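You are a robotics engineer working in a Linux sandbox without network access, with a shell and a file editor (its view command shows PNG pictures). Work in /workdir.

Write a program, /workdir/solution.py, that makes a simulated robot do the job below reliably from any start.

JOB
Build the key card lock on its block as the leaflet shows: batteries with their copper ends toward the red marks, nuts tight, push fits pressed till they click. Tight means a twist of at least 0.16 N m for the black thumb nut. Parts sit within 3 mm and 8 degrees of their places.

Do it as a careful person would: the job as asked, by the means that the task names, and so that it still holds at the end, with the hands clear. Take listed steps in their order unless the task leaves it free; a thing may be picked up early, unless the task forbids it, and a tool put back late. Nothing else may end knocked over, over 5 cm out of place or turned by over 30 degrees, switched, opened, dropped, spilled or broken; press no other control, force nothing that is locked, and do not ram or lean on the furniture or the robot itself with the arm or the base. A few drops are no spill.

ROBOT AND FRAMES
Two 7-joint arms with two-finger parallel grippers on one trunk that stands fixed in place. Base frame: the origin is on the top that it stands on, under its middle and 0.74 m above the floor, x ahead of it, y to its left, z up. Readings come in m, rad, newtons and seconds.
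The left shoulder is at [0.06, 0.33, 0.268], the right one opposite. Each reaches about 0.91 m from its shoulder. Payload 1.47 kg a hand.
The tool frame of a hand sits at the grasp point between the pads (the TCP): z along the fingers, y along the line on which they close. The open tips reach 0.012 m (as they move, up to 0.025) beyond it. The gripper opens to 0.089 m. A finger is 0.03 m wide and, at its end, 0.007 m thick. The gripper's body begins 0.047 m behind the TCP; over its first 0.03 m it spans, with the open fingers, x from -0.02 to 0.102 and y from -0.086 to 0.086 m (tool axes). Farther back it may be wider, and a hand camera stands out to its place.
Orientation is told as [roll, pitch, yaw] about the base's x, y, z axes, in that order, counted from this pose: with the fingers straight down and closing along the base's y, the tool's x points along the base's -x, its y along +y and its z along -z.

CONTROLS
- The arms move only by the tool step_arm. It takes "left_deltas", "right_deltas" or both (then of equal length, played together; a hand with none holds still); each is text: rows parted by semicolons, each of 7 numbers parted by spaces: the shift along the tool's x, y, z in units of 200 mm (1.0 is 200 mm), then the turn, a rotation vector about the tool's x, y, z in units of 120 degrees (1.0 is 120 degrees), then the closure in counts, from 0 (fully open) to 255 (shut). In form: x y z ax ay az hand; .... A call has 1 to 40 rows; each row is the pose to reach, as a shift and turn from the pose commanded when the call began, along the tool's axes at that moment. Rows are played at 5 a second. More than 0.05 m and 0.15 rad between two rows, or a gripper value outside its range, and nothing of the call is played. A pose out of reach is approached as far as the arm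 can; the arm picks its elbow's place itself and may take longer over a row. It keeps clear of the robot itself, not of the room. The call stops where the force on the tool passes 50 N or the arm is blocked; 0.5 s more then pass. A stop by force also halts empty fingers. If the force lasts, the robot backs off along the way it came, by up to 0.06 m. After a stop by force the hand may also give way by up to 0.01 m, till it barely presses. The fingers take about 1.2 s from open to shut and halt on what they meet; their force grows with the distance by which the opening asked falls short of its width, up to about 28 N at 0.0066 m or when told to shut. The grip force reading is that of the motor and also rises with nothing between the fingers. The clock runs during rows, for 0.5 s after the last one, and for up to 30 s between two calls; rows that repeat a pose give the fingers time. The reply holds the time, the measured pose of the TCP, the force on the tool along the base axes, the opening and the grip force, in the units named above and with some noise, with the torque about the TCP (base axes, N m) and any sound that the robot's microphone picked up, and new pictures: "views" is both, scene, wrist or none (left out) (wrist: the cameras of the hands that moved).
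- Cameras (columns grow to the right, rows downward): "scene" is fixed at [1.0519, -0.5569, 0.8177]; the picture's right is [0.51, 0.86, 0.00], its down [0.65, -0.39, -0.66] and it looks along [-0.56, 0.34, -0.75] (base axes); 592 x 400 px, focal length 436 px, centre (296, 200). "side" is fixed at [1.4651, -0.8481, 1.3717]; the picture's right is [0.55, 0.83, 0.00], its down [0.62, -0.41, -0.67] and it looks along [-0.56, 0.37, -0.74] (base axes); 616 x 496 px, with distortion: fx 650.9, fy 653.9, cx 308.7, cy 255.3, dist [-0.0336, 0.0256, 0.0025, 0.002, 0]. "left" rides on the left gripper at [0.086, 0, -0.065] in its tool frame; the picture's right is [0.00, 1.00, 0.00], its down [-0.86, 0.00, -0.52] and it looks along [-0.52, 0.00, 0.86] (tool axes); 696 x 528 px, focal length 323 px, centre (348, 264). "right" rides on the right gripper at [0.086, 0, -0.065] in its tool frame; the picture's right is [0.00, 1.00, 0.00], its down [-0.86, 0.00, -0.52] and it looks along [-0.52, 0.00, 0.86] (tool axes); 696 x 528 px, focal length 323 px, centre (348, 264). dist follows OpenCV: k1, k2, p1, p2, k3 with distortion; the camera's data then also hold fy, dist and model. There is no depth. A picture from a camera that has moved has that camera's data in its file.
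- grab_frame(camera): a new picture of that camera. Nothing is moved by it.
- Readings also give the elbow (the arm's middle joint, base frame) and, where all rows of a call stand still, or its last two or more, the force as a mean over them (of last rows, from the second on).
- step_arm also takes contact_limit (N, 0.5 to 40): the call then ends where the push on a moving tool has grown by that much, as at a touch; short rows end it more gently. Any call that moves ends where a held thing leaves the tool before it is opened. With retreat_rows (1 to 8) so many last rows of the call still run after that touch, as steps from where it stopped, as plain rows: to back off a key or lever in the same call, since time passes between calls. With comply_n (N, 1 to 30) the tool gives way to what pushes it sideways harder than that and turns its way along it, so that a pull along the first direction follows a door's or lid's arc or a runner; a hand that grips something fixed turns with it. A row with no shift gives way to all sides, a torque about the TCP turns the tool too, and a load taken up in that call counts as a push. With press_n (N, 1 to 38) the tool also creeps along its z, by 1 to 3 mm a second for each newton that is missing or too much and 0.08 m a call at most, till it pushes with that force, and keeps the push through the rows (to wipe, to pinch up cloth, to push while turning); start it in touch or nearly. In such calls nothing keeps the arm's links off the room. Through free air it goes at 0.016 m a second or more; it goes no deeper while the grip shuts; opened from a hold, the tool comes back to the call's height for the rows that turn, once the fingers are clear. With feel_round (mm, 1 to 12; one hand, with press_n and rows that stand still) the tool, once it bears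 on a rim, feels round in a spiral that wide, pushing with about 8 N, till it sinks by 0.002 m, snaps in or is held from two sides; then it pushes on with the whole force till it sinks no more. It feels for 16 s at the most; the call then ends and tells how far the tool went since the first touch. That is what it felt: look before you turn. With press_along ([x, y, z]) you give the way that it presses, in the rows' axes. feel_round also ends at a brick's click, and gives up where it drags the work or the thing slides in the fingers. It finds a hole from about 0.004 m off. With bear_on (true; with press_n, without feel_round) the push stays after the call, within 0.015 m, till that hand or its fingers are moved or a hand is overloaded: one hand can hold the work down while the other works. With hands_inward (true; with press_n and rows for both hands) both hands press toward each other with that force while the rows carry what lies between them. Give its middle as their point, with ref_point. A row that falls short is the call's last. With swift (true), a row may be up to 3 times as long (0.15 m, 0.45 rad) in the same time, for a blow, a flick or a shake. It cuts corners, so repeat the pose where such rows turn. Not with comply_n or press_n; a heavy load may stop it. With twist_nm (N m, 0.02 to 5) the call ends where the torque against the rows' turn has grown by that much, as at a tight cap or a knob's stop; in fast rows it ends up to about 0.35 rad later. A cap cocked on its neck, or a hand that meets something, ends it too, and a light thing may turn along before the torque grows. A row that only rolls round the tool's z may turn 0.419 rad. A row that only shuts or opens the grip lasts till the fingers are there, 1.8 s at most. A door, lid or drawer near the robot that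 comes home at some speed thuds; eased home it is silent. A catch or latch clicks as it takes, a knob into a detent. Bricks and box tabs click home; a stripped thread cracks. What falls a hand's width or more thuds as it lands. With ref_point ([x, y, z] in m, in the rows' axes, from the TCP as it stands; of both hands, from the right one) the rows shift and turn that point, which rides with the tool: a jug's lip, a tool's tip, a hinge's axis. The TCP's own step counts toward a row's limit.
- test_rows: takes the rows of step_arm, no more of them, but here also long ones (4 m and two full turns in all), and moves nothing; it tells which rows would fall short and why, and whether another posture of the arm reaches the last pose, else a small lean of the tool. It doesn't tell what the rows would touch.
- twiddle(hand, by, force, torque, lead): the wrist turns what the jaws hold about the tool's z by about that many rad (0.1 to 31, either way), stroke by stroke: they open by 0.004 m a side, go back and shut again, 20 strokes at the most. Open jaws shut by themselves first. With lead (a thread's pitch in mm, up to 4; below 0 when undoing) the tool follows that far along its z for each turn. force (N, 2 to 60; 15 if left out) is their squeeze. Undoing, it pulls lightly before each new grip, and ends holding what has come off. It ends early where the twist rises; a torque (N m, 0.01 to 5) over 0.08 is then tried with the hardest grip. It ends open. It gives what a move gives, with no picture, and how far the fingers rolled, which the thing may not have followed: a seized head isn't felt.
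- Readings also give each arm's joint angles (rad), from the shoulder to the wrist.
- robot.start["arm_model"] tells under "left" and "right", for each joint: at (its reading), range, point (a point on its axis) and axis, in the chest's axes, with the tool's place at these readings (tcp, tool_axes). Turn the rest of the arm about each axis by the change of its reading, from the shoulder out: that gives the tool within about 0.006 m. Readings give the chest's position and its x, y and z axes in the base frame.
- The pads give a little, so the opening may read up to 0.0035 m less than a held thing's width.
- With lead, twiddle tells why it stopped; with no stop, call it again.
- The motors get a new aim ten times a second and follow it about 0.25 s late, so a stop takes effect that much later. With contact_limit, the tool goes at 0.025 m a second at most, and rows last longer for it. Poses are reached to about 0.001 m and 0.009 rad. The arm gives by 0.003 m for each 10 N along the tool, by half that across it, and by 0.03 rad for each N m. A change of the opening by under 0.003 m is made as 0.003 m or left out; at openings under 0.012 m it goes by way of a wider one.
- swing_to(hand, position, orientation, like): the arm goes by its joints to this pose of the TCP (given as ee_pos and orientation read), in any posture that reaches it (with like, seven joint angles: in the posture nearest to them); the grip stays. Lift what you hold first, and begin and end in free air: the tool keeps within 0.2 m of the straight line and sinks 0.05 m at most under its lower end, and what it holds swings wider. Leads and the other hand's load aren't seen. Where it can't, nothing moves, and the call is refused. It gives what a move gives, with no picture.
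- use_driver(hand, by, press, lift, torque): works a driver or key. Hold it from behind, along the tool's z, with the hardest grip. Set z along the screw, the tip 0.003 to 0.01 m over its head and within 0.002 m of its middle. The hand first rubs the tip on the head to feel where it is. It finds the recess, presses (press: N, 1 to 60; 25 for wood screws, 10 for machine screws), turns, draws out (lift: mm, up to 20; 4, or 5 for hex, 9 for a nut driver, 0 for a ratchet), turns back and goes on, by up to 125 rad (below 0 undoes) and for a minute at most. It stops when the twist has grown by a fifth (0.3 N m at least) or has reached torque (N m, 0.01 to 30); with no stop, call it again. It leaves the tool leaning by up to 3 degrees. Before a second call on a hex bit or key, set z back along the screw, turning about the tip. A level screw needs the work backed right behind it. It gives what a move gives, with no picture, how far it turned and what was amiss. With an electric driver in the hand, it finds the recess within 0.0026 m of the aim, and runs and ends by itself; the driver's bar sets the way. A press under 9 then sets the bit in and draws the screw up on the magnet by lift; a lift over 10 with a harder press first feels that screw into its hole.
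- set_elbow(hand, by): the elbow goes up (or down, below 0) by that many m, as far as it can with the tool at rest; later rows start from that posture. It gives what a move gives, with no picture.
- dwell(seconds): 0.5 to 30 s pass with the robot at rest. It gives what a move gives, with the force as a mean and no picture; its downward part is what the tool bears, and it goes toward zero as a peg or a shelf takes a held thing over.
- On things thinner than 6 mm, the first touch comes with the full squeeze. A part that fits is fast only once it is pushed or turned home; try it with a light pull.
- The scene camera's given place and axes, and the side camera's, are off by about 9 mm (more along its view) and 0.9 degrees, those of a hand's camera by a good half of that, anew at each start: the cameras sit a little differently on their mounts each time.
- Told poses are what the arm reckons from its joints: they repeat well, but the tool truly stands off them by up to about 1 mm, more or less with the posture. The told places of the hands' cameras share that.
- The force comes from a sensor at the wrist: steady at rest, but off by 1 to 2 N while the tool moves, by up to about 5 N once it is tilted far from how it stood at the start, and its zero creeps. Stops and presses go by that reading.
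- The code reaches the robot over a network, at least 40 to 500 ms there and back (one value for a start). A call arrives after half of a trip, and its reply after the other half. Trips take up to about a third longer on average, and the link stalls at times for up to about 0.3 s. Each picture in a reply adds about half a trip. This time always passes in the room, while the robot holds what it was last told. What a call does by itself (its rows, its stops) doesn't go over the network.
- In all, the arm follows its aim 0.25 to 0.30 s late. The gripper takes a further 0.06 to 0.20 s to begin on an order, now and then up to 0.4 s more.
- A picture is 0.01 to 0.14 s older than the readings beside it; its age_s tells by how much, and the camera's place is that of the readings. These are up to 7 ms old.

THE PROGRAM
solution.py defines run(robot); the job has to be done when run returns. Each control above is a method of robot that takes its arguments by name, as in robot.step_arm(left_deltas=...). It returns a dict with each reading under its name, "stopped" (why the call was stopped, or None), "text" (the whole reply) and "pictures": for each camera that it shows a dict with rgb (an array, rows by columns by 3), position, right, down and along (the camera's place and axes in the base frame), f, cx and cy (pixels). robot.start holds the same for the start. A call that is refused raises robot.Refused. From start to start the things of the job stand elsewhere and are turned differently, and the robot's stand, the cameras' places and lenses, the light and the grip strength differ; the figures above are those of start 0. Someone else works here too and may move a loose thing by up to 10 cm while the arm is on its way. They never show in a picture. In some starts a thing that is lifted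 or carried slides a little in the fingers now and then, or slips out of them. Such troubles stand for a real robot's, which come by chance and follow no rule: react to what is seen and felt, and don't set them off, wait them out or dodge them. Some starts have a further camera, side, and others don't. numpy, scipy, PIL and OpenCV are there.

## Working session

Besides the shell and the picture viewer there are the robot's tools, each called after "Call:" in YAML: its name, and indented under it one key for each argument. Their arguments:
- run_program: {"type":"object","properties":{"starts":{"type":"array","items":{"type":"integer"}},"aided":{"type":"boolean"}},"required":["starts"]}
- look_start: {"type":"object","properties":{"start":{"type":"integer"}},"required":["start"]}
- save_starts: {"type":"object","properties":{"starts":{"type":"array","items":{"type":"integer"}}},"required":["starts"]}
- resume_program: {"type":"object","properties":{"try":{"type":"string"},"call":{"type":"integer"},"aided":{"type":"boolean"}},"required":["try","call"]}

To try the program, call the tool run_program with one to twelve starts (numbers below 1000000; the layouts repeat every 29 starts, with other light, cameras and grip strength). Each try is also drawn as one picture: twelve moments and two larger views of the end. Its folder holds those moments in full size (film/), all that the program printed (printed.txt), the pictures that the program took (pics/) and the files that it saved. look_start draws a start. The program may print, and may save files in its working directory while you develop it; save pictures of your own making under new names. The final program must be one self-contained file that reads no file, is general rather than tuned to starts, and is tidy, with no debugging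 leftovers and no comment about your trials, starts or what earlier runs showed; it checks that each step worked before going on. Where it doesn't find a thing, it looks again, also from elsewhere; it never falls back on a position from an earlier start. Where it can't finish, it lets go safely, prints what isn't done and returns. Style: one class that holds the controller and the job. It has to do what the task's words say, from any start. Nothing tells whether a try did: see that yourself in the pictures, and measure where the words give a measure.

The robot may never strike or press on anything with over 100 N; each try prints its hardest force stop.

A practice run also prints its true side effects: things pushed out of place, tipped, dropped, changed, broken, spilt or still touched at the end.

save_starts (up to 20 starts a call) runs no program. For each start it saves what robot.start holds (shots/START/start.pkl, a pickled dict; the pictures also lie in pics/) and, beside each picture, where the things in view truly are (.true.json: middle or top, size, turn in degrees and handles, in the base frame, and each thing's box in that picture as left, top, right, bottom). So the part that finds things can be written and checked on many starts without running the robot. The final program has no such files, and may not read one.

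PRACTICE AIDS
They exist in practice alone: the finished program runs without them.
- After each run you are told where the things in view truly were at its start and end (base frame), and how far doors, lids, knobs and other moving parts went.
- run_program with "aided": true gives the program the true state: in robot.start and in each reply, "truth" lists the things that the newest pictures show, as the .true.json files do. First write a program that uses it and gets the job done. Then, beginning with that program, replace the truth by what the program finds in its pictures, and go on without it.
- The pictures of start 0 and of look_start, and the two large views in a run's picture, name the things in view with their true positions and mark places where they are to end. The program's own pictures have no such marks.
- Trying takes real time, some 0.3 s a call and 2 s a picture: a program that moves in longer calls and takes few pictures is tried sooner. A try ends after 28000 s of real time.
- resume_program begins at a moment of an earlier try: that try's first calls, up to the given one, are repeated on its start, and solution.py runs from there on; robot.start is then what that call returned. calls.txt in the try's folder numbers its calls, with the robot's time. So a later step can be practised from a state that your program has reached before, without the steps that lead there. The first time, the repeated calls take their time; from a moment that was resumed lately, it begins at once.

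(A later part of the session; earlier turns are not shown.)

```bash
cd /workdir; sed -n 1,430p dev/s5_job.py
```

```text
# ---------------------------------------------------------------- the job

HANDS = ('left', 'right')
PARKED = {'left': pose((0.2, 0.68, 0.38), pointing(-90 * DEG)), 'right': pose((0.2, -0.68, 0.38), pointing(90 * DEG))}
CRUISE = 0.068
SLACK = 0.018
MOST_LEAN = 61 * DEG
UPRIGHT = pose((0, 0, MAT_TOP))
ON_BLOCK = (0.005, 0.005, 0.0007, 0.002, 0.002, 0.03)


class LockBuilder:
    def __init__(self, robot):
        self.robot, self.reply, self.arms = robot, robot.start, {}
        for hand in HANDS:
            self.hand, self.arms[hand] = hand, make_arm(robot.start, hand)
            vars(self.arm).update(aim=self.tool(), readings=1, opening=FULL_OPENING, correction=None, barred=[])
        self.block, self.parts, self.rests, self.last_seen, self.cramped = None, [], [], {}, set()
        self.held, self.clicked, self.troubles = None, False, (RuntimeError, ValueError, robot.Refused)

    def run(self):
        steps = [(name, seat) for name, kind in KINDS.items() for seat in kind.seats]
        try:
            self.clear_the_view()
            self.find_block()
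            self.find_parts()
            while steps:
                self.measure_seated(self.complete(*steps[0]))
                steps.pop(0)
        except self.troubles as trouble:
            print(f'Giving up, since {trouble}. Not done:', ', '.join(name for name, _ in steps))
        try:
            for part in self.parts:
                if part.name == 'lever' and part.seat is not None:
                    self.straighten(part)
            self.let_go()
            self.park()
        except self.troubles as trouble:
            print(f'The hand is not parked, since {trouble}.')

    def complete(self, name, seat):
        """Does one step of the leaflet; after a mishap it frees the hand, looks afresh and starts the step over."""
        for attempt in range(14):
            try:
                if attempt:
                    self.let_go()
                    self.measure_block(self.look_at(self.block[:3, 3]))
                    self.forget_moved(self.survey(attempt))
                for other in KINDS:
                    if self.missing(other) and (attempt or other == name):
                        self.find_again(other, attempt)
                return self.mount(name, seat)
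            except self.troubles as trouble:
                print(f'Looking again, since {trouble}.')
        raise RuntimeError(f'the {name} would not go on')

    # ------------------------------------------------------------ moving

    @property
    def arm(self):
        return self.arms[self.hand]

    def reading(self, name):
        return np.array(self.reply[f'{self.hand}_{name}'])

    def tool(self):
        turn = Rotation.from_euler('xyz', self.reading('orientation')).as_matrix() @ DOWN
        return pose(self.reading('ee_pos'), turn)

    def note(self, reply, aim=None):
        """Takes in a reply, and keeps track of the commanded pose, from which the rows of the next call count."""
        self.reply, arm = reply, self.arm
        self.clicked |= 'snap' in reply['text']
        if aim is None or gap(aim, self.tool())[0] > 1.5 * MM or gap(aim, self.tool())[1] > 0.012:
            arm.aim, arm.readings = self.tool(), int(aim is not None)
        else:
            arm.readings = min(arm.readings + 1, 4)
            arm.aim = between(aim, self.tool(), 1 / arm.readings)
        if self.held:
            self.held.frame = self.tool() @ self.held.in_hand
            empty = self.reading('gripper_width') < 0.5 * self.held.grip.width
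            if empty or 'left the tool' in (reply['stopped'] or ''):
                part, self.held = self.held, None
                self.lose(part, 'slipped out')

    def play(self, poses, **options):
        """Runs the tool through the poses, one for each row, and tells whether nothing stopped it."""
        counts = round(255 * (1 - self.arm.opening / FULL_OPENING))
        for first in range(0, len(poses), 40):
            steps = [inv(self.arm.aim) @ frame for frame in poses[first:first + 40]]
            rows = [' '.join(f'{value:.6f}' for value in (*step[:3, 3] / 0.2, *rotvec(step) / (120 * DEG)))
                    for step in steps]
            text = '; '.join(f'{row} {counts}' for row in rows)
            reply = self.robot.step_arm(**{self.hand + '_deltas': text}, **options)
            self.note(reply, None if reply['stopped'] or 'press_n' in options else self.arm.aim @ steps[-1])
            if reply['stopped'] or 'out of reach' in reply['text']:
                return False
        return True

    def move(self, target, step=0.03, **options):
        return self.play(line(self.arm.aim, target, step) + [target], **options)

    def set_opening(self, opening):
        self.arm.opening = float(np.clip(opening, 0, FULL_OPENING))
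        self.play([self.arm.aim] * 3)
        return float(self.reading('gripper_width'))

    def press(self, force, stroke=()):
        """Pushes straight down with this force, and then either goes through a stroke or gives way to the sides."""
        down, options = (-self.arm.aim[2, :3]).round(4).tolist(), {} if stroke else {'comply_n': 1.5}
        return self.play([self.arm.aim] * 7 + list(stroke), press_n=force, press_along=down, **options)

    def ease(self):
        """Takes the push off after a press, without sliding over what was pressed."""
        if not self.swing(raised(self.tool(), 0.3 * MM), self.reading('joint angles')):
            self.press(1)

    def swing(self, target, joints=None):
        """Goes to a pose by the joints' shortest way, as a rule with the elbow up, and tells whether that worked."""
        angles = Rotation.from_matrix(target[:3, :3] @ DOWN).as_euler('xyz')
        like = posture(self.arm, target) if joints is None else joints
        try:
            self.note(self.robot.swing_to(hand=self.hand, position=target[:3, 3].tolist(), orientation=angles.tolist(),
                                          like=like.tolist()))
        except self.robot.Refused:
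            return False
        return not self.reply['stopped']

    def cross(self, stop):
        """Swings to a stop, in short stages if the robot finds no way there in one."""
        stages = np.linspace(self.reading('joint angles'), posture(self.arm, stop), 6)[1:]
        return self.swing(stop) or not self.reply['stopped'] and all(
            self.swing(forward(self.arm, joints)[0], joints) for joints in stages)

    def load(self):
        """What rides on the tool."""
        held = [(self.held.shape, self.held.in_hand)] if self.held else []
        return [(gripper_shape(round(self.arm.opening / MM)), np.eye(4))] + held

    def route(self, target, height):
        """Stops on the way to above the target at which nothing of the load is under this height.

        A swing arches upward, so a held part, which should not fall far if it slips, gets more stops."""
        points = outline(self.load())

        def lifted(frame):
            return within_reach(self.arm, raised(frame, max(0.0, height - apply(frame, points)[:, 2].min())))

        start, end = lifted(self.arm.aim), lifted(target)
        count = 1 + int(gap(start, end)[0] / 0.25) * bool(self.held)
        middle = np.linspace(self.posture_now(start), posture(self.arm, end), count + 1)[1:-1]
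        return [start] + [lifted(forward(self.arm, joints)[0]) for joints in middle] + [end]

    def posture_now(self, tool):
        """The joint angles that a short move from here to this pose would leave."""
        joints = posture(self.arm, tool)
        joints[6] += 2 * np.pi * np.round((self.reading('joint angles')[6] - joints[6]) / (2 * np.pi))
        return joints

    def room_on(self, stops):
        """The least room that the arm and its load have as they swing from stop to stop."""
        scene, load = self.obstacles(self.held), self.load()
        postures = [self.posture_now(stops[0])] + [posture(self.arm, stop) for stop in stops[1:]]
        way = [joints for a, b in zip(postures, postures[1:])
               for joints in np.linspace(a, b, int(np.abs(b - a).max() / 0.07) + 2)]
        return min(min(clearance(scene, riding(load, forward(self.arm, joints)[0])),
                       self.elbow_room(self.arm, joints) + 0.02) for joints in way)

    def travel(self, target):
        """Goes up, swings across just high enough to clear everything, and comes down to the target."""
        lowest = min(outline(riding(self.load(), frame))[:, 2].min() for frame in (self.arm.aim, target))
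        best = -np.inf, None
        for height in np.unique(np.maximum(lowest, CRUISE + np.r_[0:0.07:0.014, 0.08:0.25:0.04])):
            stops = self.route(target, height)
            room = self.room_on(stops)
            best = (room, stops) if room > best[0] + MM else best
            if room > 0.009:
                break
        first, *stops = best[1]
        arrived = self.move(first) and all(map(self.cross, stops)) and self.move(target)
        if not arrived or gap(self.tool(), target)[0] > 0.005 or gap(self.tool(), target)[1] > 0.03:
            self.arm.barred.append(target)
            raise RuntimeError('the arm did not arrive')

    def use(self, hand):
        """Changes over to this hand, with the other one out of the way."""
        if hand != self.hand:
            self.park()
            self.hand = hand
        if self.block is not None and self.arm.correction is None:
            self.calibrate_camera()

    def park(self):
        self.travel(PARKED[self.hand])

    def clear_the_view(self):
        for self.hand in HANDS:
            self.move(raised(self.arm.aim, max(0.0, PARKED[self.hand][2, 3] - self.arm.aim[2, 3])))
            self.swing(PARKED[self.hand])

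    # ------------------------------------------------------------ planning

    def things(self, *but):
        """What lies on the table, as far as it is known, without these parts."""
        parts = [(part.shape, part.frame) for part in self.parts if not any(part is other for other in but)]
        return [] if self.block is None else [(BLOCK, self.block)] + parts + self.rests

    def leaflet(self):
        """The room that is left to the leaflet; it begins behind any part that has rolled toward the leaflet."""
        if self.block is None:
            return []
        beyond = [(part.frame - self.block)[:3, 3] @ self.block[:3, 1] - 0.07 for part in self.parts]
        return [(LEAFLET, self.block @ pose((0, max([0.0, *beyond]), 0)))]

    def obstacles(self, *but):
        columns = [(COLUMN, pose(arm.points[0] * (1, 1, 0))) for arm in self.arms.values()]
        return self.things(*but) + columns + self.leaflet()

    def elbow_room(self, arm, joints):
        """How far an arm's links stay from the leaflet, the table and the room round the other arm's shoulder."""
        links = link_points(arm, joints)
        across = np.linalg.norm((links - arm.points[0] * (1, -1, 1))[:, :2], axis=1).min()
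        return min(distances(self.leaflet(), links).min() - 0.05, links[:, 2].min() - 0.1, across - 0.25)

    def gripper_room(self, scene, tool, opening):
        """How far the gripper stays from a scene; below zero also if it dips into the ground."""
        gripper = [(gripper_shape(round(opening / MM)), tool)]
        points = outline(gripper)
        behind = np.maximum(0, -(points - tool[:3, 3]) @ tool[:3, 2])
        return clearance(scene, gripper) if (heights(self.block, points) > 0.1 * behind).all() else -1.0

    def effort(self, hand, tool, opening, scene, rise=0.06):
        """How awkward it is for a hand to come down to this pose; infinite if it can't."""
        arm = self.arms[hand]
        joints = posture(arm, tool)
        cost = strain(arm, joints)
        if cost < np.inf:
            cost = max(cost, strain(arm, posture(arm, raised(tool, rise))))
        if cost == np.inf or self.elbow_room(arm, joints) < 0:
            return np.inf
        cost += 3 * sum(gap(tool, barred)[0] < 0.1 and gap(tool, barred)[1] < 0.2 for barred in arm.barred)
        room = self.gripper_room(scene, tool, opening)
        return np.inf if room < 0.2 * MM else cost + max(0.0, 1 - room / 0.003)

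    def change_cost(self, hand):
        return (hand != self.hand) * (1.0 + (self.arms[hand].correction is None))

    def plan(self, part, places, halt=False):
        """The easiest way to take a part to one of these places, on its seat or for a halt on the mat, or None."""
        options, start, kind = [], part.frame, part.kind
        floor, sprung = (MAT_TOP + 0.002, 0) if halt else (MAT_TOP + kind.seats[0][2, 3] + kind.floor, kind.sprung)
        for grip, extra in [(grip, 0) for grip in kind.grips] + [(grip, 4) for grip in kind.spare * halt]:
            for axes in grasp_axes(grip):
                for place in places if slant(start[:3, :3] @ axes[:, 2]) < MOST_LEAN else []:
                    turns = [frame[:3, :3] @ axes for frame in (start, place)]
                    leans = np.array([slant(turn[:, 2]) for turn in turns])
                    if leans[1] < (MOST_LEAN if halt else kind.lean):
                        sight = sum(max(0.0, slant(turn @ (-0.6, 0, 0.8)) - 0.8) for turn in turns)
                        cost = grip.cost + extra + leans @ (0.4 + leans) + 2 * sight + 0.3 * gap(start, place)[1]
                        options.append((cost, grip, axes, place))
        best, scene = SimpleNamespace(cost=np.inf), self.obstacles(part)
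        ground = MAT_TOP * (ground_gap(part.shape, start) > -MAT_TOP / 2)
        for tried, (cost, grip, axes, place) in enumerate(sorted(options, key=lambda option: option[0])):
            if cost >= best.cost or (tried > 500 and best.cost < np.inf):
                break
            hands = None
            for lowest in ground + np.array([2.5, 3.3, 4.2, 7, 11, 17, 25]) * MM:
                grasp, quality = best_hold(part.shape, grip, axes, [(start, lowest), (place, floor)])
                if quality < 0.25:
                    break
                tools = start @ grasp, raised(place, sprung) @ grasp
                able = [hand for hand, arm in self.arms.items() if best.cost - cost - self.change_cost(hand)
                        > sum(strain(arm, posture(arm, tool)) for tool in tools)]
                if not able or all(self.gripper_room(scene, tool, grip.width + spare) > 0.7 * MM
                                   for tool, spare in zip(tools, (0, part.kind.slack))):
                    hands = able
                    break
            if not hands:
                continue
            slack = SLACK if self.gripper_room(scene, tools[0], grip.width + SLACK) > 0.7 * MM else SLACK / 3
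            for hand in hands:
                total = cost + 3 * (1 - quality) + self.change_cost(hand) + (slack < SLACK)
                for tool, spare in zip(tools, (slack, part.kind.slack)):
                    total += self.effort(hand, tool, grip.width + spare, scene) if total < best.cost else 0
                if total < best.cost:
                    best = SimpleNamespace(cost=total, hand=hand, grip=grip, grasp=grasp, place=place, slack=slack)
        return best if best.cost < np.inf else None

    def plan_seat(self, part, seat):
        centre = part.shape.centre
        return self.plan(part, [self.block @ seat @ pose(centre, turn) @ pose(-centre) for turn in part.kind.alike])

    def halts(self, part, anyhow):
        """Plans to set a part down at a free and handy spot of the mat in a better way to lie, or else anyhow."""
        scene, start, spots = self.obstacles(part), part.frame, apply(self.block, grid(*MAT, 0.015))
        room = np.minimum(distances(scene, spots, part.shape.radius + 0.07), margin(self.block, spots))
        reach = np.min([np.linalg.norm((spots - arm.points[0])[:, :2], axis=1) for arm in self.arms.values()], axis=0)
        want = np.maximum(0, part.shape.radius + 0.02 - room)
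        spot = spots[np.argmax(room - 3 * want - 0.3 * np.maximum(0.07, np.abs(reach - 0.45)))]
        near_side = np.sign(apply(inv(self.block), self.arm.points[0])[0] - 0.1)
        for rest in better_lies(part.name, start, near_side) + [lie(part.name, start[2, :3])] * anyhow:
            places = [flat(*spot[:2], 0, yaw_of(self.block) + yaw * DEG) @ rest for yaw in range(0, 360, 45)]
            places = [place for place in places if clearance(scene, [(part.shape, place)]) > 0.003]
            while plan := self.plan(part, places, halt=True):
                yield plan
                places = [place for place in places if place is not plan.place]

    def plan_halt(self, part, seat):
        """A way to set a part down, if possible so that it can be taken on from there, or None."""
        start, plans = part.frame, []
        if not self.plan(part, [raised(start, 0.03)], halt=True):
            return None
        for plan in islice(self.halts(part, True), 8):
            plans.append(plan)
            part.frame = on_mat(part.shape, settled(part.name, plan.place))
            onward = self.plan_seat(part, seat) or next(self.halts(part, False), None)
            part.frame = start
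            if onward:
                return plan
        return next(iter(plans), None)

    # ------------------------------------------------------------ seeing

    def look(self):
        picture = self.robot.grab_frame(camera=self.hand)['pictures'][self.hand]
        hides = [(gripper_shape(round(float(self.reading('gripper_width')) / MM)), self.tool())]
        return make_view(picture, np.eye(4) if self.arm.correction is None else self.arm.correction, hides)

    def look_at(self, point, distance=0.3, floor=0.12, tilt=(0, 0, 0)):
        """A view of this point from above, or tilted so, by the hand that gets there most easily, if one does."""
        options = []
        for yaw in np.arange(0, 360, 30) * DEG:
            for lean in np.array([-15, 0, 20, 35]) * DEG:
                turn = pointing(yaw, lean)
                ray = turn @ CAMERA[:3, :3] @ (0, -0.196, 0.981)
                tool = pose(point - distance * ray - turn @ CAMERA[:3, 3], turn)
                tool = raised(tool, max(0.0, floor - tool[2, 3]))
                for hand in HANDS:
                    cost = self.effort(hand, tool, FULL_OPENING, self.obstacles(), 0) + self.change_cost(hand)
                    cost += 3 * slant(ray @ rot(tilt)) ** 2 + 0.1 * gap(self.arms[hand].aim, tool)[1]
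                    options.append((cost, hand, tool))
        cost, hand, tool = min(options, key=lambda option: option[0])
        if cost == np.inf:
            return []
        self.use(hand)
        self.arm.opening = FULL_OPENING
        self.travel(tool)
        return [self.look()]

    def block_guesses(self):
        """Places to look for the block: where the fixed cameras seem to show it, and then all over the table."""
        for camera in ('scene', 'side'):
            if camera in self.robot.start['pictures']:
                view = make_view(self.robot.grab_frame(camera=camera)['pictures'][camera])
                read_colours([view], [], None)
                for match in search([view], BLOCK, UPRIGHT, (np.eye(4), (0.1, 0.95), (-0.8, 0.8)), [], 4)[:1]:
                    yield match.frame[:3, 3]
        yield from grid((0.4, 0.65), (-0.45, 0.45), 0.25)

    def find_block(self):
        for point in self.block_guesses():
            self.use(min(HANDS, key=lambda hand: np.linalg.norm(point - self.arms[hand].points[0])))
            views = self.look_at(point, 0.39, 0.33)
            read_colours(views, [], None)
            for match in search(views, BLOCK, UPRIGHT, around(point, 0.2), [], 4):
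                if match.share > 0.45 and match.score > 0.85:
                    try:
                        self.block = match.frame
                        return self.calibrate_camera()
                    except RuntimeError:
                        self.park()
                        self.block = None
        raise RuntimeError('the block is nowhere to be seen')

    def calibrate_camera(self):
        """Looks at the block from four sides and from both ends to learn how the camera really sits on the hand."""
        self.arm.opening, views = FULL_OPENING, []
        others, out = self.things()[1:], self.block[:3, 3] - self.arm.points[0]
        height = max(0.115, outline(self.things())[:, 2].max() + 0.022)
        for end, yaw in zip((1, -1, 1, -1), np.arctan2(out[1], out[0]) + np.array([45, 135, 225, 315]) * DEG):
            tools = [pose(apply(self.block, (end * x, 0, height - MAT_TOP)), pointing(yaw))
                     for x in np.arange(0.12, -0.17, -0.04)]
            tools = [tool for tool in tools if self.effort(self.hand, tool, FULL_OPENING, self.obstacles(), 0) < 1]
            if tools:
                self.travel(tools[0])
                views.append(self.look())
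        block = self.block
        for span, windows in ((0.015, (6, 4, 2.5, 1.5, 1)), (0.002, (2.5, 1.5, 1))):
            fits = [fit([view], BLOCK, seek(view, BLOCK, block, others, span, 3 * span), others, FREE, windows=windows)
                    for view in views]
            matched = [found.matched[0] for found in fits if found.share > 0.35]
            if len(matched) < 3:
                raise RuntimeError(f'the {self.hand} camera could not be calibrated')
            correction, block = calibrate(matched, block)
            for view in views:
                view.camera = view.told @ correction
        if np.mean([found.share for found in fits]) < 0.45:
            raise RuntimeError(f'the {self.hand} camera does not show the block as it should')
        self.arm.correction = correction
        self.set_block(block)

    def survey(self, attempt=0):
        """Views of the whole mat, from other places at each attempt."""
        across = (-0.1, -0.04, -0.16)[attempt % 3]
        points = [apply(self.block, (x, across, 0)) for x in np.linspace(-0.3, 0.3, 5 + attempt % 2)]
        if np.linalg.norm(points[0] - self.arm.aim[:3, 3]) > np.linalg.norm(points[-1] - self.arm.aim[:3, 3]):
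            points.reverse()
        return [view for point in points for view in self.look_at(point)]

    def loose(self, name):
        return [part for part in self.parts if part.seat is None and part.name == name]

    def missing(self, name):
        return len(KINDS[name].seats) - sum(part.name == name for part in self.parts)

    def rests_missing(self, name):
        return name in RESTS and sum(rest is RESTS[name] for rest, _ in self.rests) < len(KINDS[name].seats)

    def add_part(self, name, frame):
        self.parts.append(SimpleNamespace(name=name, shape=SHAPES[name], kind=KINDS[name], frame=frame, seat=None))
        if self.rests_missing(name) and tilt_of(frame) < 0.05:
            self.rests.append((RESTS[name], frame))

    def forget(self, part):
        self.parts = [other for other in self.parts if other is not part]
        self.last_seen[part.name] = part.frame

    def lose(self, part, how):
        """Breaks off the work on a part whose place is no longer known."""
        self.forget(part)
```

```bash
cd /workdir; sed -n 430,860p dev/s5_job.py
```

```text
        self.forget(part)
        raise RuntimeError(f'the {part.name} {how}')

    def forget_moved(self, views):
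        for part in [part for part in self.parts if part.seat is None and views]:
            others = self.things(part)
            read_colours(views, without_rests(others, part.name), self.block)
            near = best_views(views, outline([(part.shape, part.frame)]))
            if judge(near, part.shape, part.frame, others, 0.002, 0).score < 0.75:
                self.forget(part)
                self.cramped.clear()

    def find_parts(self):
        """Searches the mat for the parts as they lie ready."""
        views = self.survey()
        for name in EASIEST_SEEN_FIRST:
            shape = SHAPES[name]
            read_colours(views, self.things(), self.block)
            for match in search(views, ON_RESTS.get(name, shape), UPRIGHT, (self.block, *MAT), self.things(),
                                2 + 3 * self.missing(name), KINDS[name].yaws):
                taken = any(apart(shape, match.frame, part.frame) < shape.radius for part in self.loose(name))
                if self.missing(name) and match.score > 0.55 and not taken:
                    self.add_part(name, match.frame)

    def possible(self, views, name, found):
        """Those of the matches of a lost part that don't lie inside something else, the best first."""
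        shape, scene, hollow = SHAPES[name], without_rests(self.things(), name), 0.03 * (name == 'cover')
        twins = [thing for thing in scene if thing[0] is shape]
        found = [match for match in found if clearance(scene, [(shape, match.frame)]) > -0.004 - hollow
                 and heights(self.block, apply(match.frame, shape.outline)).min() > -0.004
                 and distances(twins, apply(match.frame, [shape.centre]))[0] > 0.004]
        for match in found:
            match.merit = merit(views, name, match)
        return sorted(found, key=lambda match: -match.merit)

    def matches(self, name, views, areas):
        """Where the views may show a lost part: lying on one of the areas at its level, or askew over the first."""
        others, poses, found = self.things(), LIES[name] + [UPRIGHT] * bool(tilt_of(LIES[name][0]) > 0.05), []
        for area, level in areas:
            read_colours(views, [] if level > 0 else without_rests(others, name), self.block)
            for frame in poses[:1] if level > 0 else poses:
                found += search(views, SHAPES[name], raised(frame, level), area, others, 3, yaws_alike(name, frame))
        read_colours(views, [], self.block)
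        for view in views:
            read_strangeness(view, others, self.block)
        seeds = [match.frame for match in self.possible(views, name, found)[:3]]
        for frame in seeds + rough_poses(views, name, areas[0][0], 8):
            found += refined(views, name, frame, others)
        return self.possible(views, name, found)

    def part_guesses(self, name, attempt):
        """Poses near which to look for a lost part: where it was last, and then where a survey seems to show it."""
        if name in self.last_seen:
            yield self.last_seen[name]
        tops = [((frame, *zip(shape.low[:2], shape.high[:2])), level) for shape, frame in self.things()
                if shape is BLOCK or shape is SHAPES['cover']
                for level in ((0.042, 0.052) if shape is BLOCK else [frame[2, 3] + shape.high[2] - MAT_TOP])]
        table, tried = [((self.block, *(MAT + 0.11 * np.array(BOTH))), -MAT_TOP)] * (attempt > 1), []
        for match in self.matches(name, self.survey(attempt), [((self.block, *MAT), 0), *tops, *table]):
            if len(tried) < 4 and all(apart(SHAPES[name], match.frame, frame) > 0.05 for frame in tried):
                tried.append(match.frame)
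                yield match.frame

    def inspect(self, name, guess):
        """Looks round a pose from three sides, and gives the best matches of a lost part there."""
        point = apply(guess, SHAPES[name].centre) * (1, 1, 0) + (0, 0, MAT_TOP)
        levels = np.array([0.034, 0.041, 0.048, 0.056, 0.064, 0.074])
        levels = levels[distances(self.things(), point + np.outer(levels, (0, 0, 1))) < 0.02]
        views = [view for angle in (0, 2.1, 4.2) for view in self.look_at(
            point + (0, 0, 0.05 * bool(len(levels))), 0.21, 0.135, 0.5 * np.array([np.cos(angle), np.sin(angle), 0]))]
        low = [(around(point, 0.11), level) for level in [0] + [-MAT_TOP] * bool(margin(self.block, point) < 0.06)]
        return self.matches(name, views, low + [(around(point, 0.035), level) for level in levels])[:3]

    def find_again(self, name, attempt):
        """Looks for a lost part; the longer that takes, the poorer a match will do."""
        best = SimpleNamespace(merit=-np.inf)
        for count, guess in enumerate(self.part_guesses(name, attempt)):
            best = max([best, *self.inspect(name, guess)], key=lambda match: match.merit)
            if best.merit > 1.05 - 0.1 * count - 0.02 * attempt:
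                break
        if best.merit > 0.6 - 0.02 * attempt:
            self.add_part(name, rolled_flat(best.frame) if name == 'spindle' else best.frame)

    def set_block(self, frame):
        """Takes on a new measure of the block. If it has slid, so has the board with all that lies on it."""
        before, after = (flat(*block[:2, 3], 0, yaw_of(block)) for block in (self.block, frame))
        slide = after @ inv(before) if gap(before, after) @ np.array([1, 0.3]) > 0.004 else np.eye(4)
        for part in self.parts:
            if part is not self.held:
                part.frame = (slide if part.seat is None else frame @ inv(self.block)) @ part.frame
        self.block, self.rests = frame, [(rest, slide @ place) for rest, place in self.rests]

    def measure_block(self, views):
        """Measures the block afresh, and tells whether it shows. It has slid only if it shows much better elsewhere."""
        level = flat(*self.block[:2, 3], MAT_TOP, yaw_of(self.block))
        seated = [part for part in self.parts if part.seat is not None]
        loose, load = self.things(*seated)[1:], [(part.shape, inv(level) @ part.frame) for part in seated]
        best = fit(views, BLOCK, level, loose + riding(load, level), ON_BLOCK)
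        guides = [(BLOCK, np.eye(4))] + [thing for thing in load if thing[0].radius > 0.05]
        for spans, (shape, place), view in product(([0.012], [0.1, 0.012]), guides, views) if best.share < 0.6 else []:
            start = level
            for span in spans:
                others = loose + riding([(BLOCK, np.eye(4)), *load], start)
                start = seek(view, shape, start @ place, others, span, 3 * span) @ inv(place)
            found = fit(views, BLOCK, start, loose + riding(load, start), ON_BLOCK, windows=(6, 4, 2.5, 1.5, 1))
            best = found if found.share > max(0.6, best.share + 0.1) else best
        if best.share > 0.5:
            self.set_block(best.frame)
        return best.share > 0.3

    def confirm(self, part, between_fingers):
        """Takes a close look at a loose part, which may have been moved, and gives its pose.

        Between the fingers, only some of the part shows. A pose has to show the better, the farther off it is."""
        view, others, shape, frame = self.look(), self.things(part), part.shape, part.frame
        low = ground_gap(shape, frame) < 0.02
        read_colours([view], without_rests(others, part.name) if low else [], self.block)
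        best = max((judge([view], shape, frame, others, span, 26 * span) for span in (0.001, 0.004)),
                   key=lambda match: match.score - 12 * apart(shape, match.frame, frame))
        area = around(apply(frame, shape.centre), np.clip(1.5 * shape.radius, 0.02, 0.11))
        alike = np.inf if between_fingers or part.name == 'nut' else yaws_alike(part.name, frame)
        for match in search([view], shape, frame, area, others, 3, alike)[:int(low)]:
            best = match if match.score > best.score + 0.1 and match.share > best.share + 0.03 else best
        if best.score < (0.36 if between_fingers else 0.6) or apart(shape, best.frame, frame) > 0.008:
            self.lose(part, 'is not where it was')
        return best.frame

    def measure_held(self, view):
        """Measures how far the held part has slid along the fingers and tipped between them."""
        part, tool, others = self.held, self.tool(), self.things(self.held)
        edges = visible_edges(view, part.shape, part.frame, others, most=250)
        if len(edges.points) > 12:
            slides = np.arange(-3, 8, 0.5)[:, None] * MM * tool[:3, 2]
            start = pose(slides[edge_scores(edges, part.frame, slides, 1)[0].argmax()]) @ part.frame
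            sigmas = (0.3 * MM, 0, 2 * MM, 0, 0.01, 0.01 * (part.name == 'cover'))
            found = fit([view], part.shape, start, others, sigmas, tool @ pose(apply(part.in_hand, part.grip.centre)),
                        (2.5, 1.5, 1))
            slide = (apply(found.frame, part.grip.centre) - apply(part.frame, part.grip.centre)) @ tool[:3, 2]
            if found.share > 0.4:
                part.frame = pose(-slide * tool[:3, 2] * (abs(slide) < 1.1 * MM)) @ found.frame
                part.in_hand = inv(tool) @ part.frame

    def measure_seated(self, part):
        self.arm.opening = 0.06
        self.play([raised(self.arm.aim, 0.015)] * 4)
        view = self.look()
        self.measure_block([view])
        found = fit([view], part.shape, part.frame, self.things(part), (0.002, 0.002, 0, 0, 0, 0.05))
        if found.share > 0.5:
            part.frame = found.frame

    # ------------------------------------------------------------ handling

    def approach(self, part, plan):
        """The way of the open fingers down to a part, from a height at which they clear whatever lies on the mat."""
        tool = part.frame @ plan.grasp
        near = pose(0.028 * way_up(tool)) @ tool
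        return raised(near, max(0.002, CRUISE - 0.014 - outline(riding(self.load(), near))[:, 2].min())), near, tool

    def reach_round(self, part, plan):
        """Lowers the open fingers round a part, and tells whether they got there without touching anything."""
        above, near, tool = self.approach(part, plan)
        return self.move(above) and self.play(line(above, near) + line(near, tool) + [tool], contact_limit=6)

    def hover(self, part, plan):
        self.use(plan.hand)
        self.arm.opening = plan.grip.width + plan.slack
        self.travel(self.approach(part, plan)[0])

    def take(self, part, plan):
        if not self.reach_round(part, plan):
            self.cramped.add(part.name)
            self.lose(part, 'has something in the way of the fingers')
        if apart(part.shape, self.confirm(part, True), part.frame) > 0.003:
            self.lose(part, 'has been moved')
        if abs(self.set_opening(plan.grip.width - 0.012) - plan.grip.width) > 2.5 * MM:
            self.lose(part, 'was missed by the fingers')
        part.grip, part.in_hand = plan.grip, squeezed(plan.grip, inv(self.tool()) @ part.frame)
        part.home, self.held = self.tool() @ part.in_hand, part

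    def release(self, slack=SLACK / 2):
        self.held = None
        self.set_opening(float(self.reading('gripper_width')) + slack)
        self.move(pose(0.025 * way_up(self.arm.aim)) @ self.arm.aim, 0.01)

    def let_go(self):
        """Frees the hand; what it still holds is set down gently at its home, which is where it was taken."""
        part = self.held
        if part:
            tool = part.home @ inv(part.in_hand)
            self.travel(raised(tool, 0.03))
            self.move(raised(tool, -0.002), 0.004, contact_limit=3)
            part.frame = part.home
        self.release(SLACK / 3)

    def touch(self, tool, beyond=0.002):
        """Comes down to this pose with the closed fingertips till they touch, and tells how high above it that is."""
        self.arm.opening, above = 0.0, raised(tool, 0.018)
        if gap(self.arm.aim, above) @ np.array([5, 1]) < 0.45:
            self.play(line(self.arm.aim, above, 0.008) + [above] * 4)
        else:
            self.travel(above)
        self.move(raised(tool, -beyond), 0.003, contact_limit=3)
        return self.tool()[2, 3] - tool[2, 3]

    def ways_out(self, part, shunned, longest):
        """Free level shifts that take a part away from the shunned things, with the room gained, the best first."""
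        scene, middle, ways = self.obstacles(part), apply(part.frame, part.shape.centre), []

        def room(things, by):
            return min(clearance(things, [(part.shape, pose(by) @ part.frame)]), margin(self.block, middle + by))

        for yaw in yaw_of(part.frame) + np.arange(0, 360, 30) * DEG:
            shifts = np.outer(np.arange(0, longest, 0.004), (np.cos(yaw), np.sin(yaw), 0))
            free = np.diff([min(0.003, room(scene, shift)) for shift in shifts], prepend=-1) > -0.1 * MM
            rooms = [room(shunned, shift) for shift in shifts[np.minimum.accumulate(free)]]
            ways.append((max(rooms) - rooms[0], shifts[np.argmax(rooms)]))
        return sorted((way for way in ways if way[0] > 0.003), key=lambda way: 0.3 * np.linalg.norm(way[1]) - way[0])

    def drag(self, part):
        """Slides a hemmed-in part toward free room if it can, with the slanted fingertips on the part's rear edge.

        They would slip along an edge that isn't square to their way."""
        scene, middle, options = self.obstacles(part), apply(part.frame, part.shape.centre), []
        top, own = outline([(part.shape, part.frame)])[:, 2].max(), inv(part.frame)
        for (gain, shift), aside in product(self.ways_out(part, scene, 0.025), (0, -0.1, 0.1)):
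            yaw = np.arctan2(shift[1], shift[0])
            way, across, _ = rot((0, 0, yaw)).T
            behind = middle + across * aside * part.shape.radius - way
            (depth,), _, (normal,) = cast(part.shape, apply(own, behind), [way] @ part.frame[:3, :3])
            for lean, side in product((30 * DEG, 21 * DEG), BOTH):
                point = (behind + (min(1, depth) - 0.0065 * lean) * way) * (1, 1, 0) + (0, 0, top - MM)
                tool = tips_on(point, yaw + np.pi * (side > 0), side * lean)
                cost = max(self.effort(self.hand, end, 0, scene) for end in (raised(tool, 0.003), pose(shift) @ tool))
                cost += 10 * (abs(aside) - lean + abs(normal @ own[:3, :3] @ across)) - 300 * gain
                options.append((cost, tool, pose(shift)))
        cost, tool, shift = min(options, key=lambda option: option[0], default=(np.inf, None, None))
        if cost < np.inf:
            self.touch(tool, 0.008)
            self.press(8, line(self.arm.aim, shift @ self.arm.aim, 0.002))
            self.move(raised(self.arm.aim, 0.02), 0.005)
            part.frame = shift @ part.frame
            self.lose(part, 'had to be slid clear')

    def shunt(self, part, shunned):
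        """Grips a part and slides it away from these things, if it can."""
        for _, shift in self.ways_out(part, shunned, 0.05)[:3]:
            plan = self.plan(part, [pose(shift) @ part.frame], halt=True)
            if plan:
                self.hover(part, plan)
                part.frame = self.confirm(part, False)
                self.take(part, plan)
                self.move(raised(plan.place, MM) @ inv(part.in_hand), 0.004, contact_limit=8)
                self.release(part.kind.slack)
                raise RuntimeError(f'the {part.name} had to be slid aside')

    def make_room(self, part):
        """Slides a neighbour away from a hemmed-in part, or else the part itself toward free room."""
        self.cramped.discard(part.name)
        here = [(part.shape, part.frame)]
        for other in sorted(self.parts, key=lambda other: -other.shape.radius):
            if other is not part and other.seat is None and clearance(here, [(other.shape, other.frame)]) < 0.02:
                self.shunt(other, here)
        self.drag(part)

    def choose(self, name, seat):
        """The nearest loose part of a kind that can be taken straight to this seat, and the plan for that.

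        If there is none, or if the nearest one lies in the way of the others, that one, without a plan."""
        place = raised(self.block @ seat, KINDS[name].sprung)
        parts = sorted(self.loose(name), key=lambda part: apart(part.shape, part.frame, place))
        if not parts:
            raise RuntimeError(f'the {name} is not to be seen')
        for part in parts:
            plan = self.plan_seat(part, seat)
            if plan or clearance([(part.shape, part.frame)], [(part.shape, place)]) < 0:
                return part, plan
        return parts[0], None

    def fetch(self, name, seat):
        """Picks up a part of a kind with a grip that suits this seat, unless it is a battery that has fallen into it.

        If no grip suits both places, the part is first set down elsewhere or slid clear of its neighbours."""
        for _ in range(3):
            part, direct = self.choose(name, seat)
            part.goal = inv(self.block) @ direct.place if direct else seat
            if not direct and name == 'battery' and unlike(name, part.frame, raised(self.block @ seat, 0.005)) < 0.3:
                return part
            plan = direct or self.plan_halt(part, seat)
            if plan is None or name in self.cramped:
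                self.make_room(part)
            if plan is None:
                self.lose(part, 'cannot be gripped where it seems to lie')
            self.hover(part, plan)
            planned, part.frame = part.frame, self.confirm(part, False)
            if gap(part.frame, planned)[1] < 0.2:
                self.take(part, plan)
                self.move(raised(self.arm.aim, 0.022), 0.008)
                if not direct:
                    part.home = plan.place
                    self.let_go()
                    self.lose(part, 'had to be set down for a better grip')
                return part
        raise RuntimeError(f'the {name} does not lie still')

    def seat_now(self, part):
        """Where a part belongs: the spindle goes where the follower lies, and the lever where the spindle stands."""
        seat = self.block @ part.goal
        for under in self.parts:
            if (under.name, part.name) in (('follower', 'spindle'), ('spindle', 'lever')) and under.seat is not None:
                return under.frame @ inv(self.block @ under.seat) @ seat
        return seat

    def height(self, part):
        return (apply(part.frame, part.shape.centre) - apply(self.seat_now(part), part.shape.centre))[2]

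    def over(self, part, height, aside=(0, 0), turn=0.0):
        """The tool's pose that puts the held part this high over its seat."""
        seat = self.seat_now(part)
        offset = pose(seat[:3, 3] + self.block[:3, :3] @ (*aside, height), (0, 0, turn)) @ pose(-seat[:3, 3])
        return offset @ seat @ inv(part.in_hand)

    def line_up(self, part):
        """Holds a part just over its seat and measures both. The cover would hide the block, so it stays aside."""
        self.travel(self.over(part, part.kind.entry + 0.012, (0, -0.11 if part.name == 'cover' else 0)))
        view = self.look()
        self.measure_held(view)
        if not self.measure_block([view]):
            raise RuntimeError('the block is not where it was')
        self.move(self.over(part, part.kind.entry + 0.012))
        self.move(self.over(part, part.kind.entry + 0.004))

    def insert(self, part):
        """Lowers a part till it touches. While it catches on its seat, it is tried along a spiral round the spot where
        it got deepest. A push fit that is held over its button is pressed home in the same grip."""
        kind = part.kind
        pushed = kind.button is not None and not kind.sprung and np.hypot(*(kind.button - part.grip.centre)[:2]) < 0.015
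        middle, count, presses, lowest = np.zeros(2), 0, 0, np.inf
        for attempt in range(60):
            radius = 0.4 * MM * np.sqrt(count)
            aside = middle + radius * np.array([np.cos(count * GOLDEN_ANGLE), np.sin(count * GOLDEN_ANGLE)])
            turn = (count % 3 - 1) * 0.4 * radius / part.shape.radius
            if attempt:
                self.play([raised(self.arm.aim, 0.002), *[self.over(part, self.height(part) + 0.002, aside, turn)] * 2])
            if attempt % 6 == 5:
                self.measure_held(self.look())
            step = 0.004 if self.height(part) > 0.03 else 0.002
            self.move(self.over(part, -0.003, aside, turn), step, contact_limit=3)
            height = self.height(part)
            if height < kind.entered + min(0.1 * count, 1.5) * MM:
                if not pushed or self.push_home() or self.height(part) < 0.002:
                    return
                presses += 1
            if height < lowest - 0.8 * MM:
                middle, count = aside, 0
            count, lowest = count + 1, min(lowest, height)
            if count > 40 or presses > 3:
                break
        raise RuntimeError(f'the {part.name} keeps catching on its seat')

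    def push_home(self):
        """Presses harder and harder till it clicks, eases off again, and tells whether it clicked."""
        for force in (12, 21, 30, 38):
            if not self.clicked:
                self.press(force)
        self.ease()
        return self.clicked

    def poke(self, part):
        """Presses a push fit with the closed fingertips, unless they feel that it lies too high."""
        button = apply(part.frame, part.shape.centre) + self.block[:3, :3] @ (part.kind.button - part.shape.centre)
        scene, options = self.obstacles(part), []
        for yaw, lean in product(range(0, 360, 180 if part.name == 'battery' else 90), (0, 10, 20, 30)):
            tool = tips_on(button, yaw_of(self.block) + yaw * DEG, lean * DEG)
            options.append((self.effort(self.hand, raised(tool, 0.001), 0, scene) + 3 * lean * DEG, tool))
        cost, tool = min(options, key=lambda option: option[0])
        if cost < np.inf:
            if self.touch(tool) < 0.0075:
                self.push_home()
            self.move(raised(self.arm.aim, 0.025))

    def screw_down(self, part):
        """Runs a nut down its thread, centring the fingers on it now and then, and tells whether it came tight."""
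        self.press(4)
        start, rolled, stalls, blanks = self.tool()[:3, 3], 0.0, 0, 0
        for _ in range(12):
            self.note(self.robot.twiddle(hand=self.hand, by=11, force=20, torque=0.25, lead=PITCH / MM))
            rolled += float(self.reply['text'].partition('fingers rolled:')[2].partition('\n')[0] or 0)
            stalled, blank = (words in (self.reply['stopped'] or '') for words in ('torque asked for', 'on nothing'))
            stalls, blanks = stalls + stalled, blanks + blank
            if blanks > 1 or (stalled and (rolled > 0.8 * THREAD or stalls > 2)):
                return stalled
            self.set_opening(part.grip.width + 0.01)
            sunk = PITCH * min(rolled, THREAD) / (2 * np.pi)
            self.move(pose(start - (0, 0, sunk), pointing(yaw_of(self.tool()) + np.pi)), 0.003)
        return False

    def straighten(self, lever):
        """Sets the lever, which hangs on its loose spindle, square and upright, with the play behind it taken up."""
        lever.frame = self.block @ lever.seat @ DROOP
        plan = self.plan(lever, [lever.frame])
        if plan:
            self.hover(lever, plan)
            self.measure_block([self.look()])
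            if self.reach_round(lever, plan):
                self.set_opening(plan.grip.width - 0.006)
                upright = self.block @ lever.seat @ pose((0, 1.5 * MM, 0)) @ plan.grasp
                self.play(line(self.arm.aim, upright, 0.001, 0.01) + [upright] * 2)
            self.release()

    def mount(self, name, seat):
        part, fast, self.clicked = self.fetch(name, seat), False, False
        if self.held:
            self.line_up(part)
            self.insert(part)
            self.held = None
            fast = self.screw_down(part) if name == 'nut' else part.kind.button is None
            self.release(part.kind.slack)
        part.frame = self.seat_now(part)
        if part.kind.button is not None and not self.clicked:
            self.poke(part)
        if not (fast or self.clicked):
            self.lose(part, 'did not come fast')
        part.seat = part.goal
        return part
```

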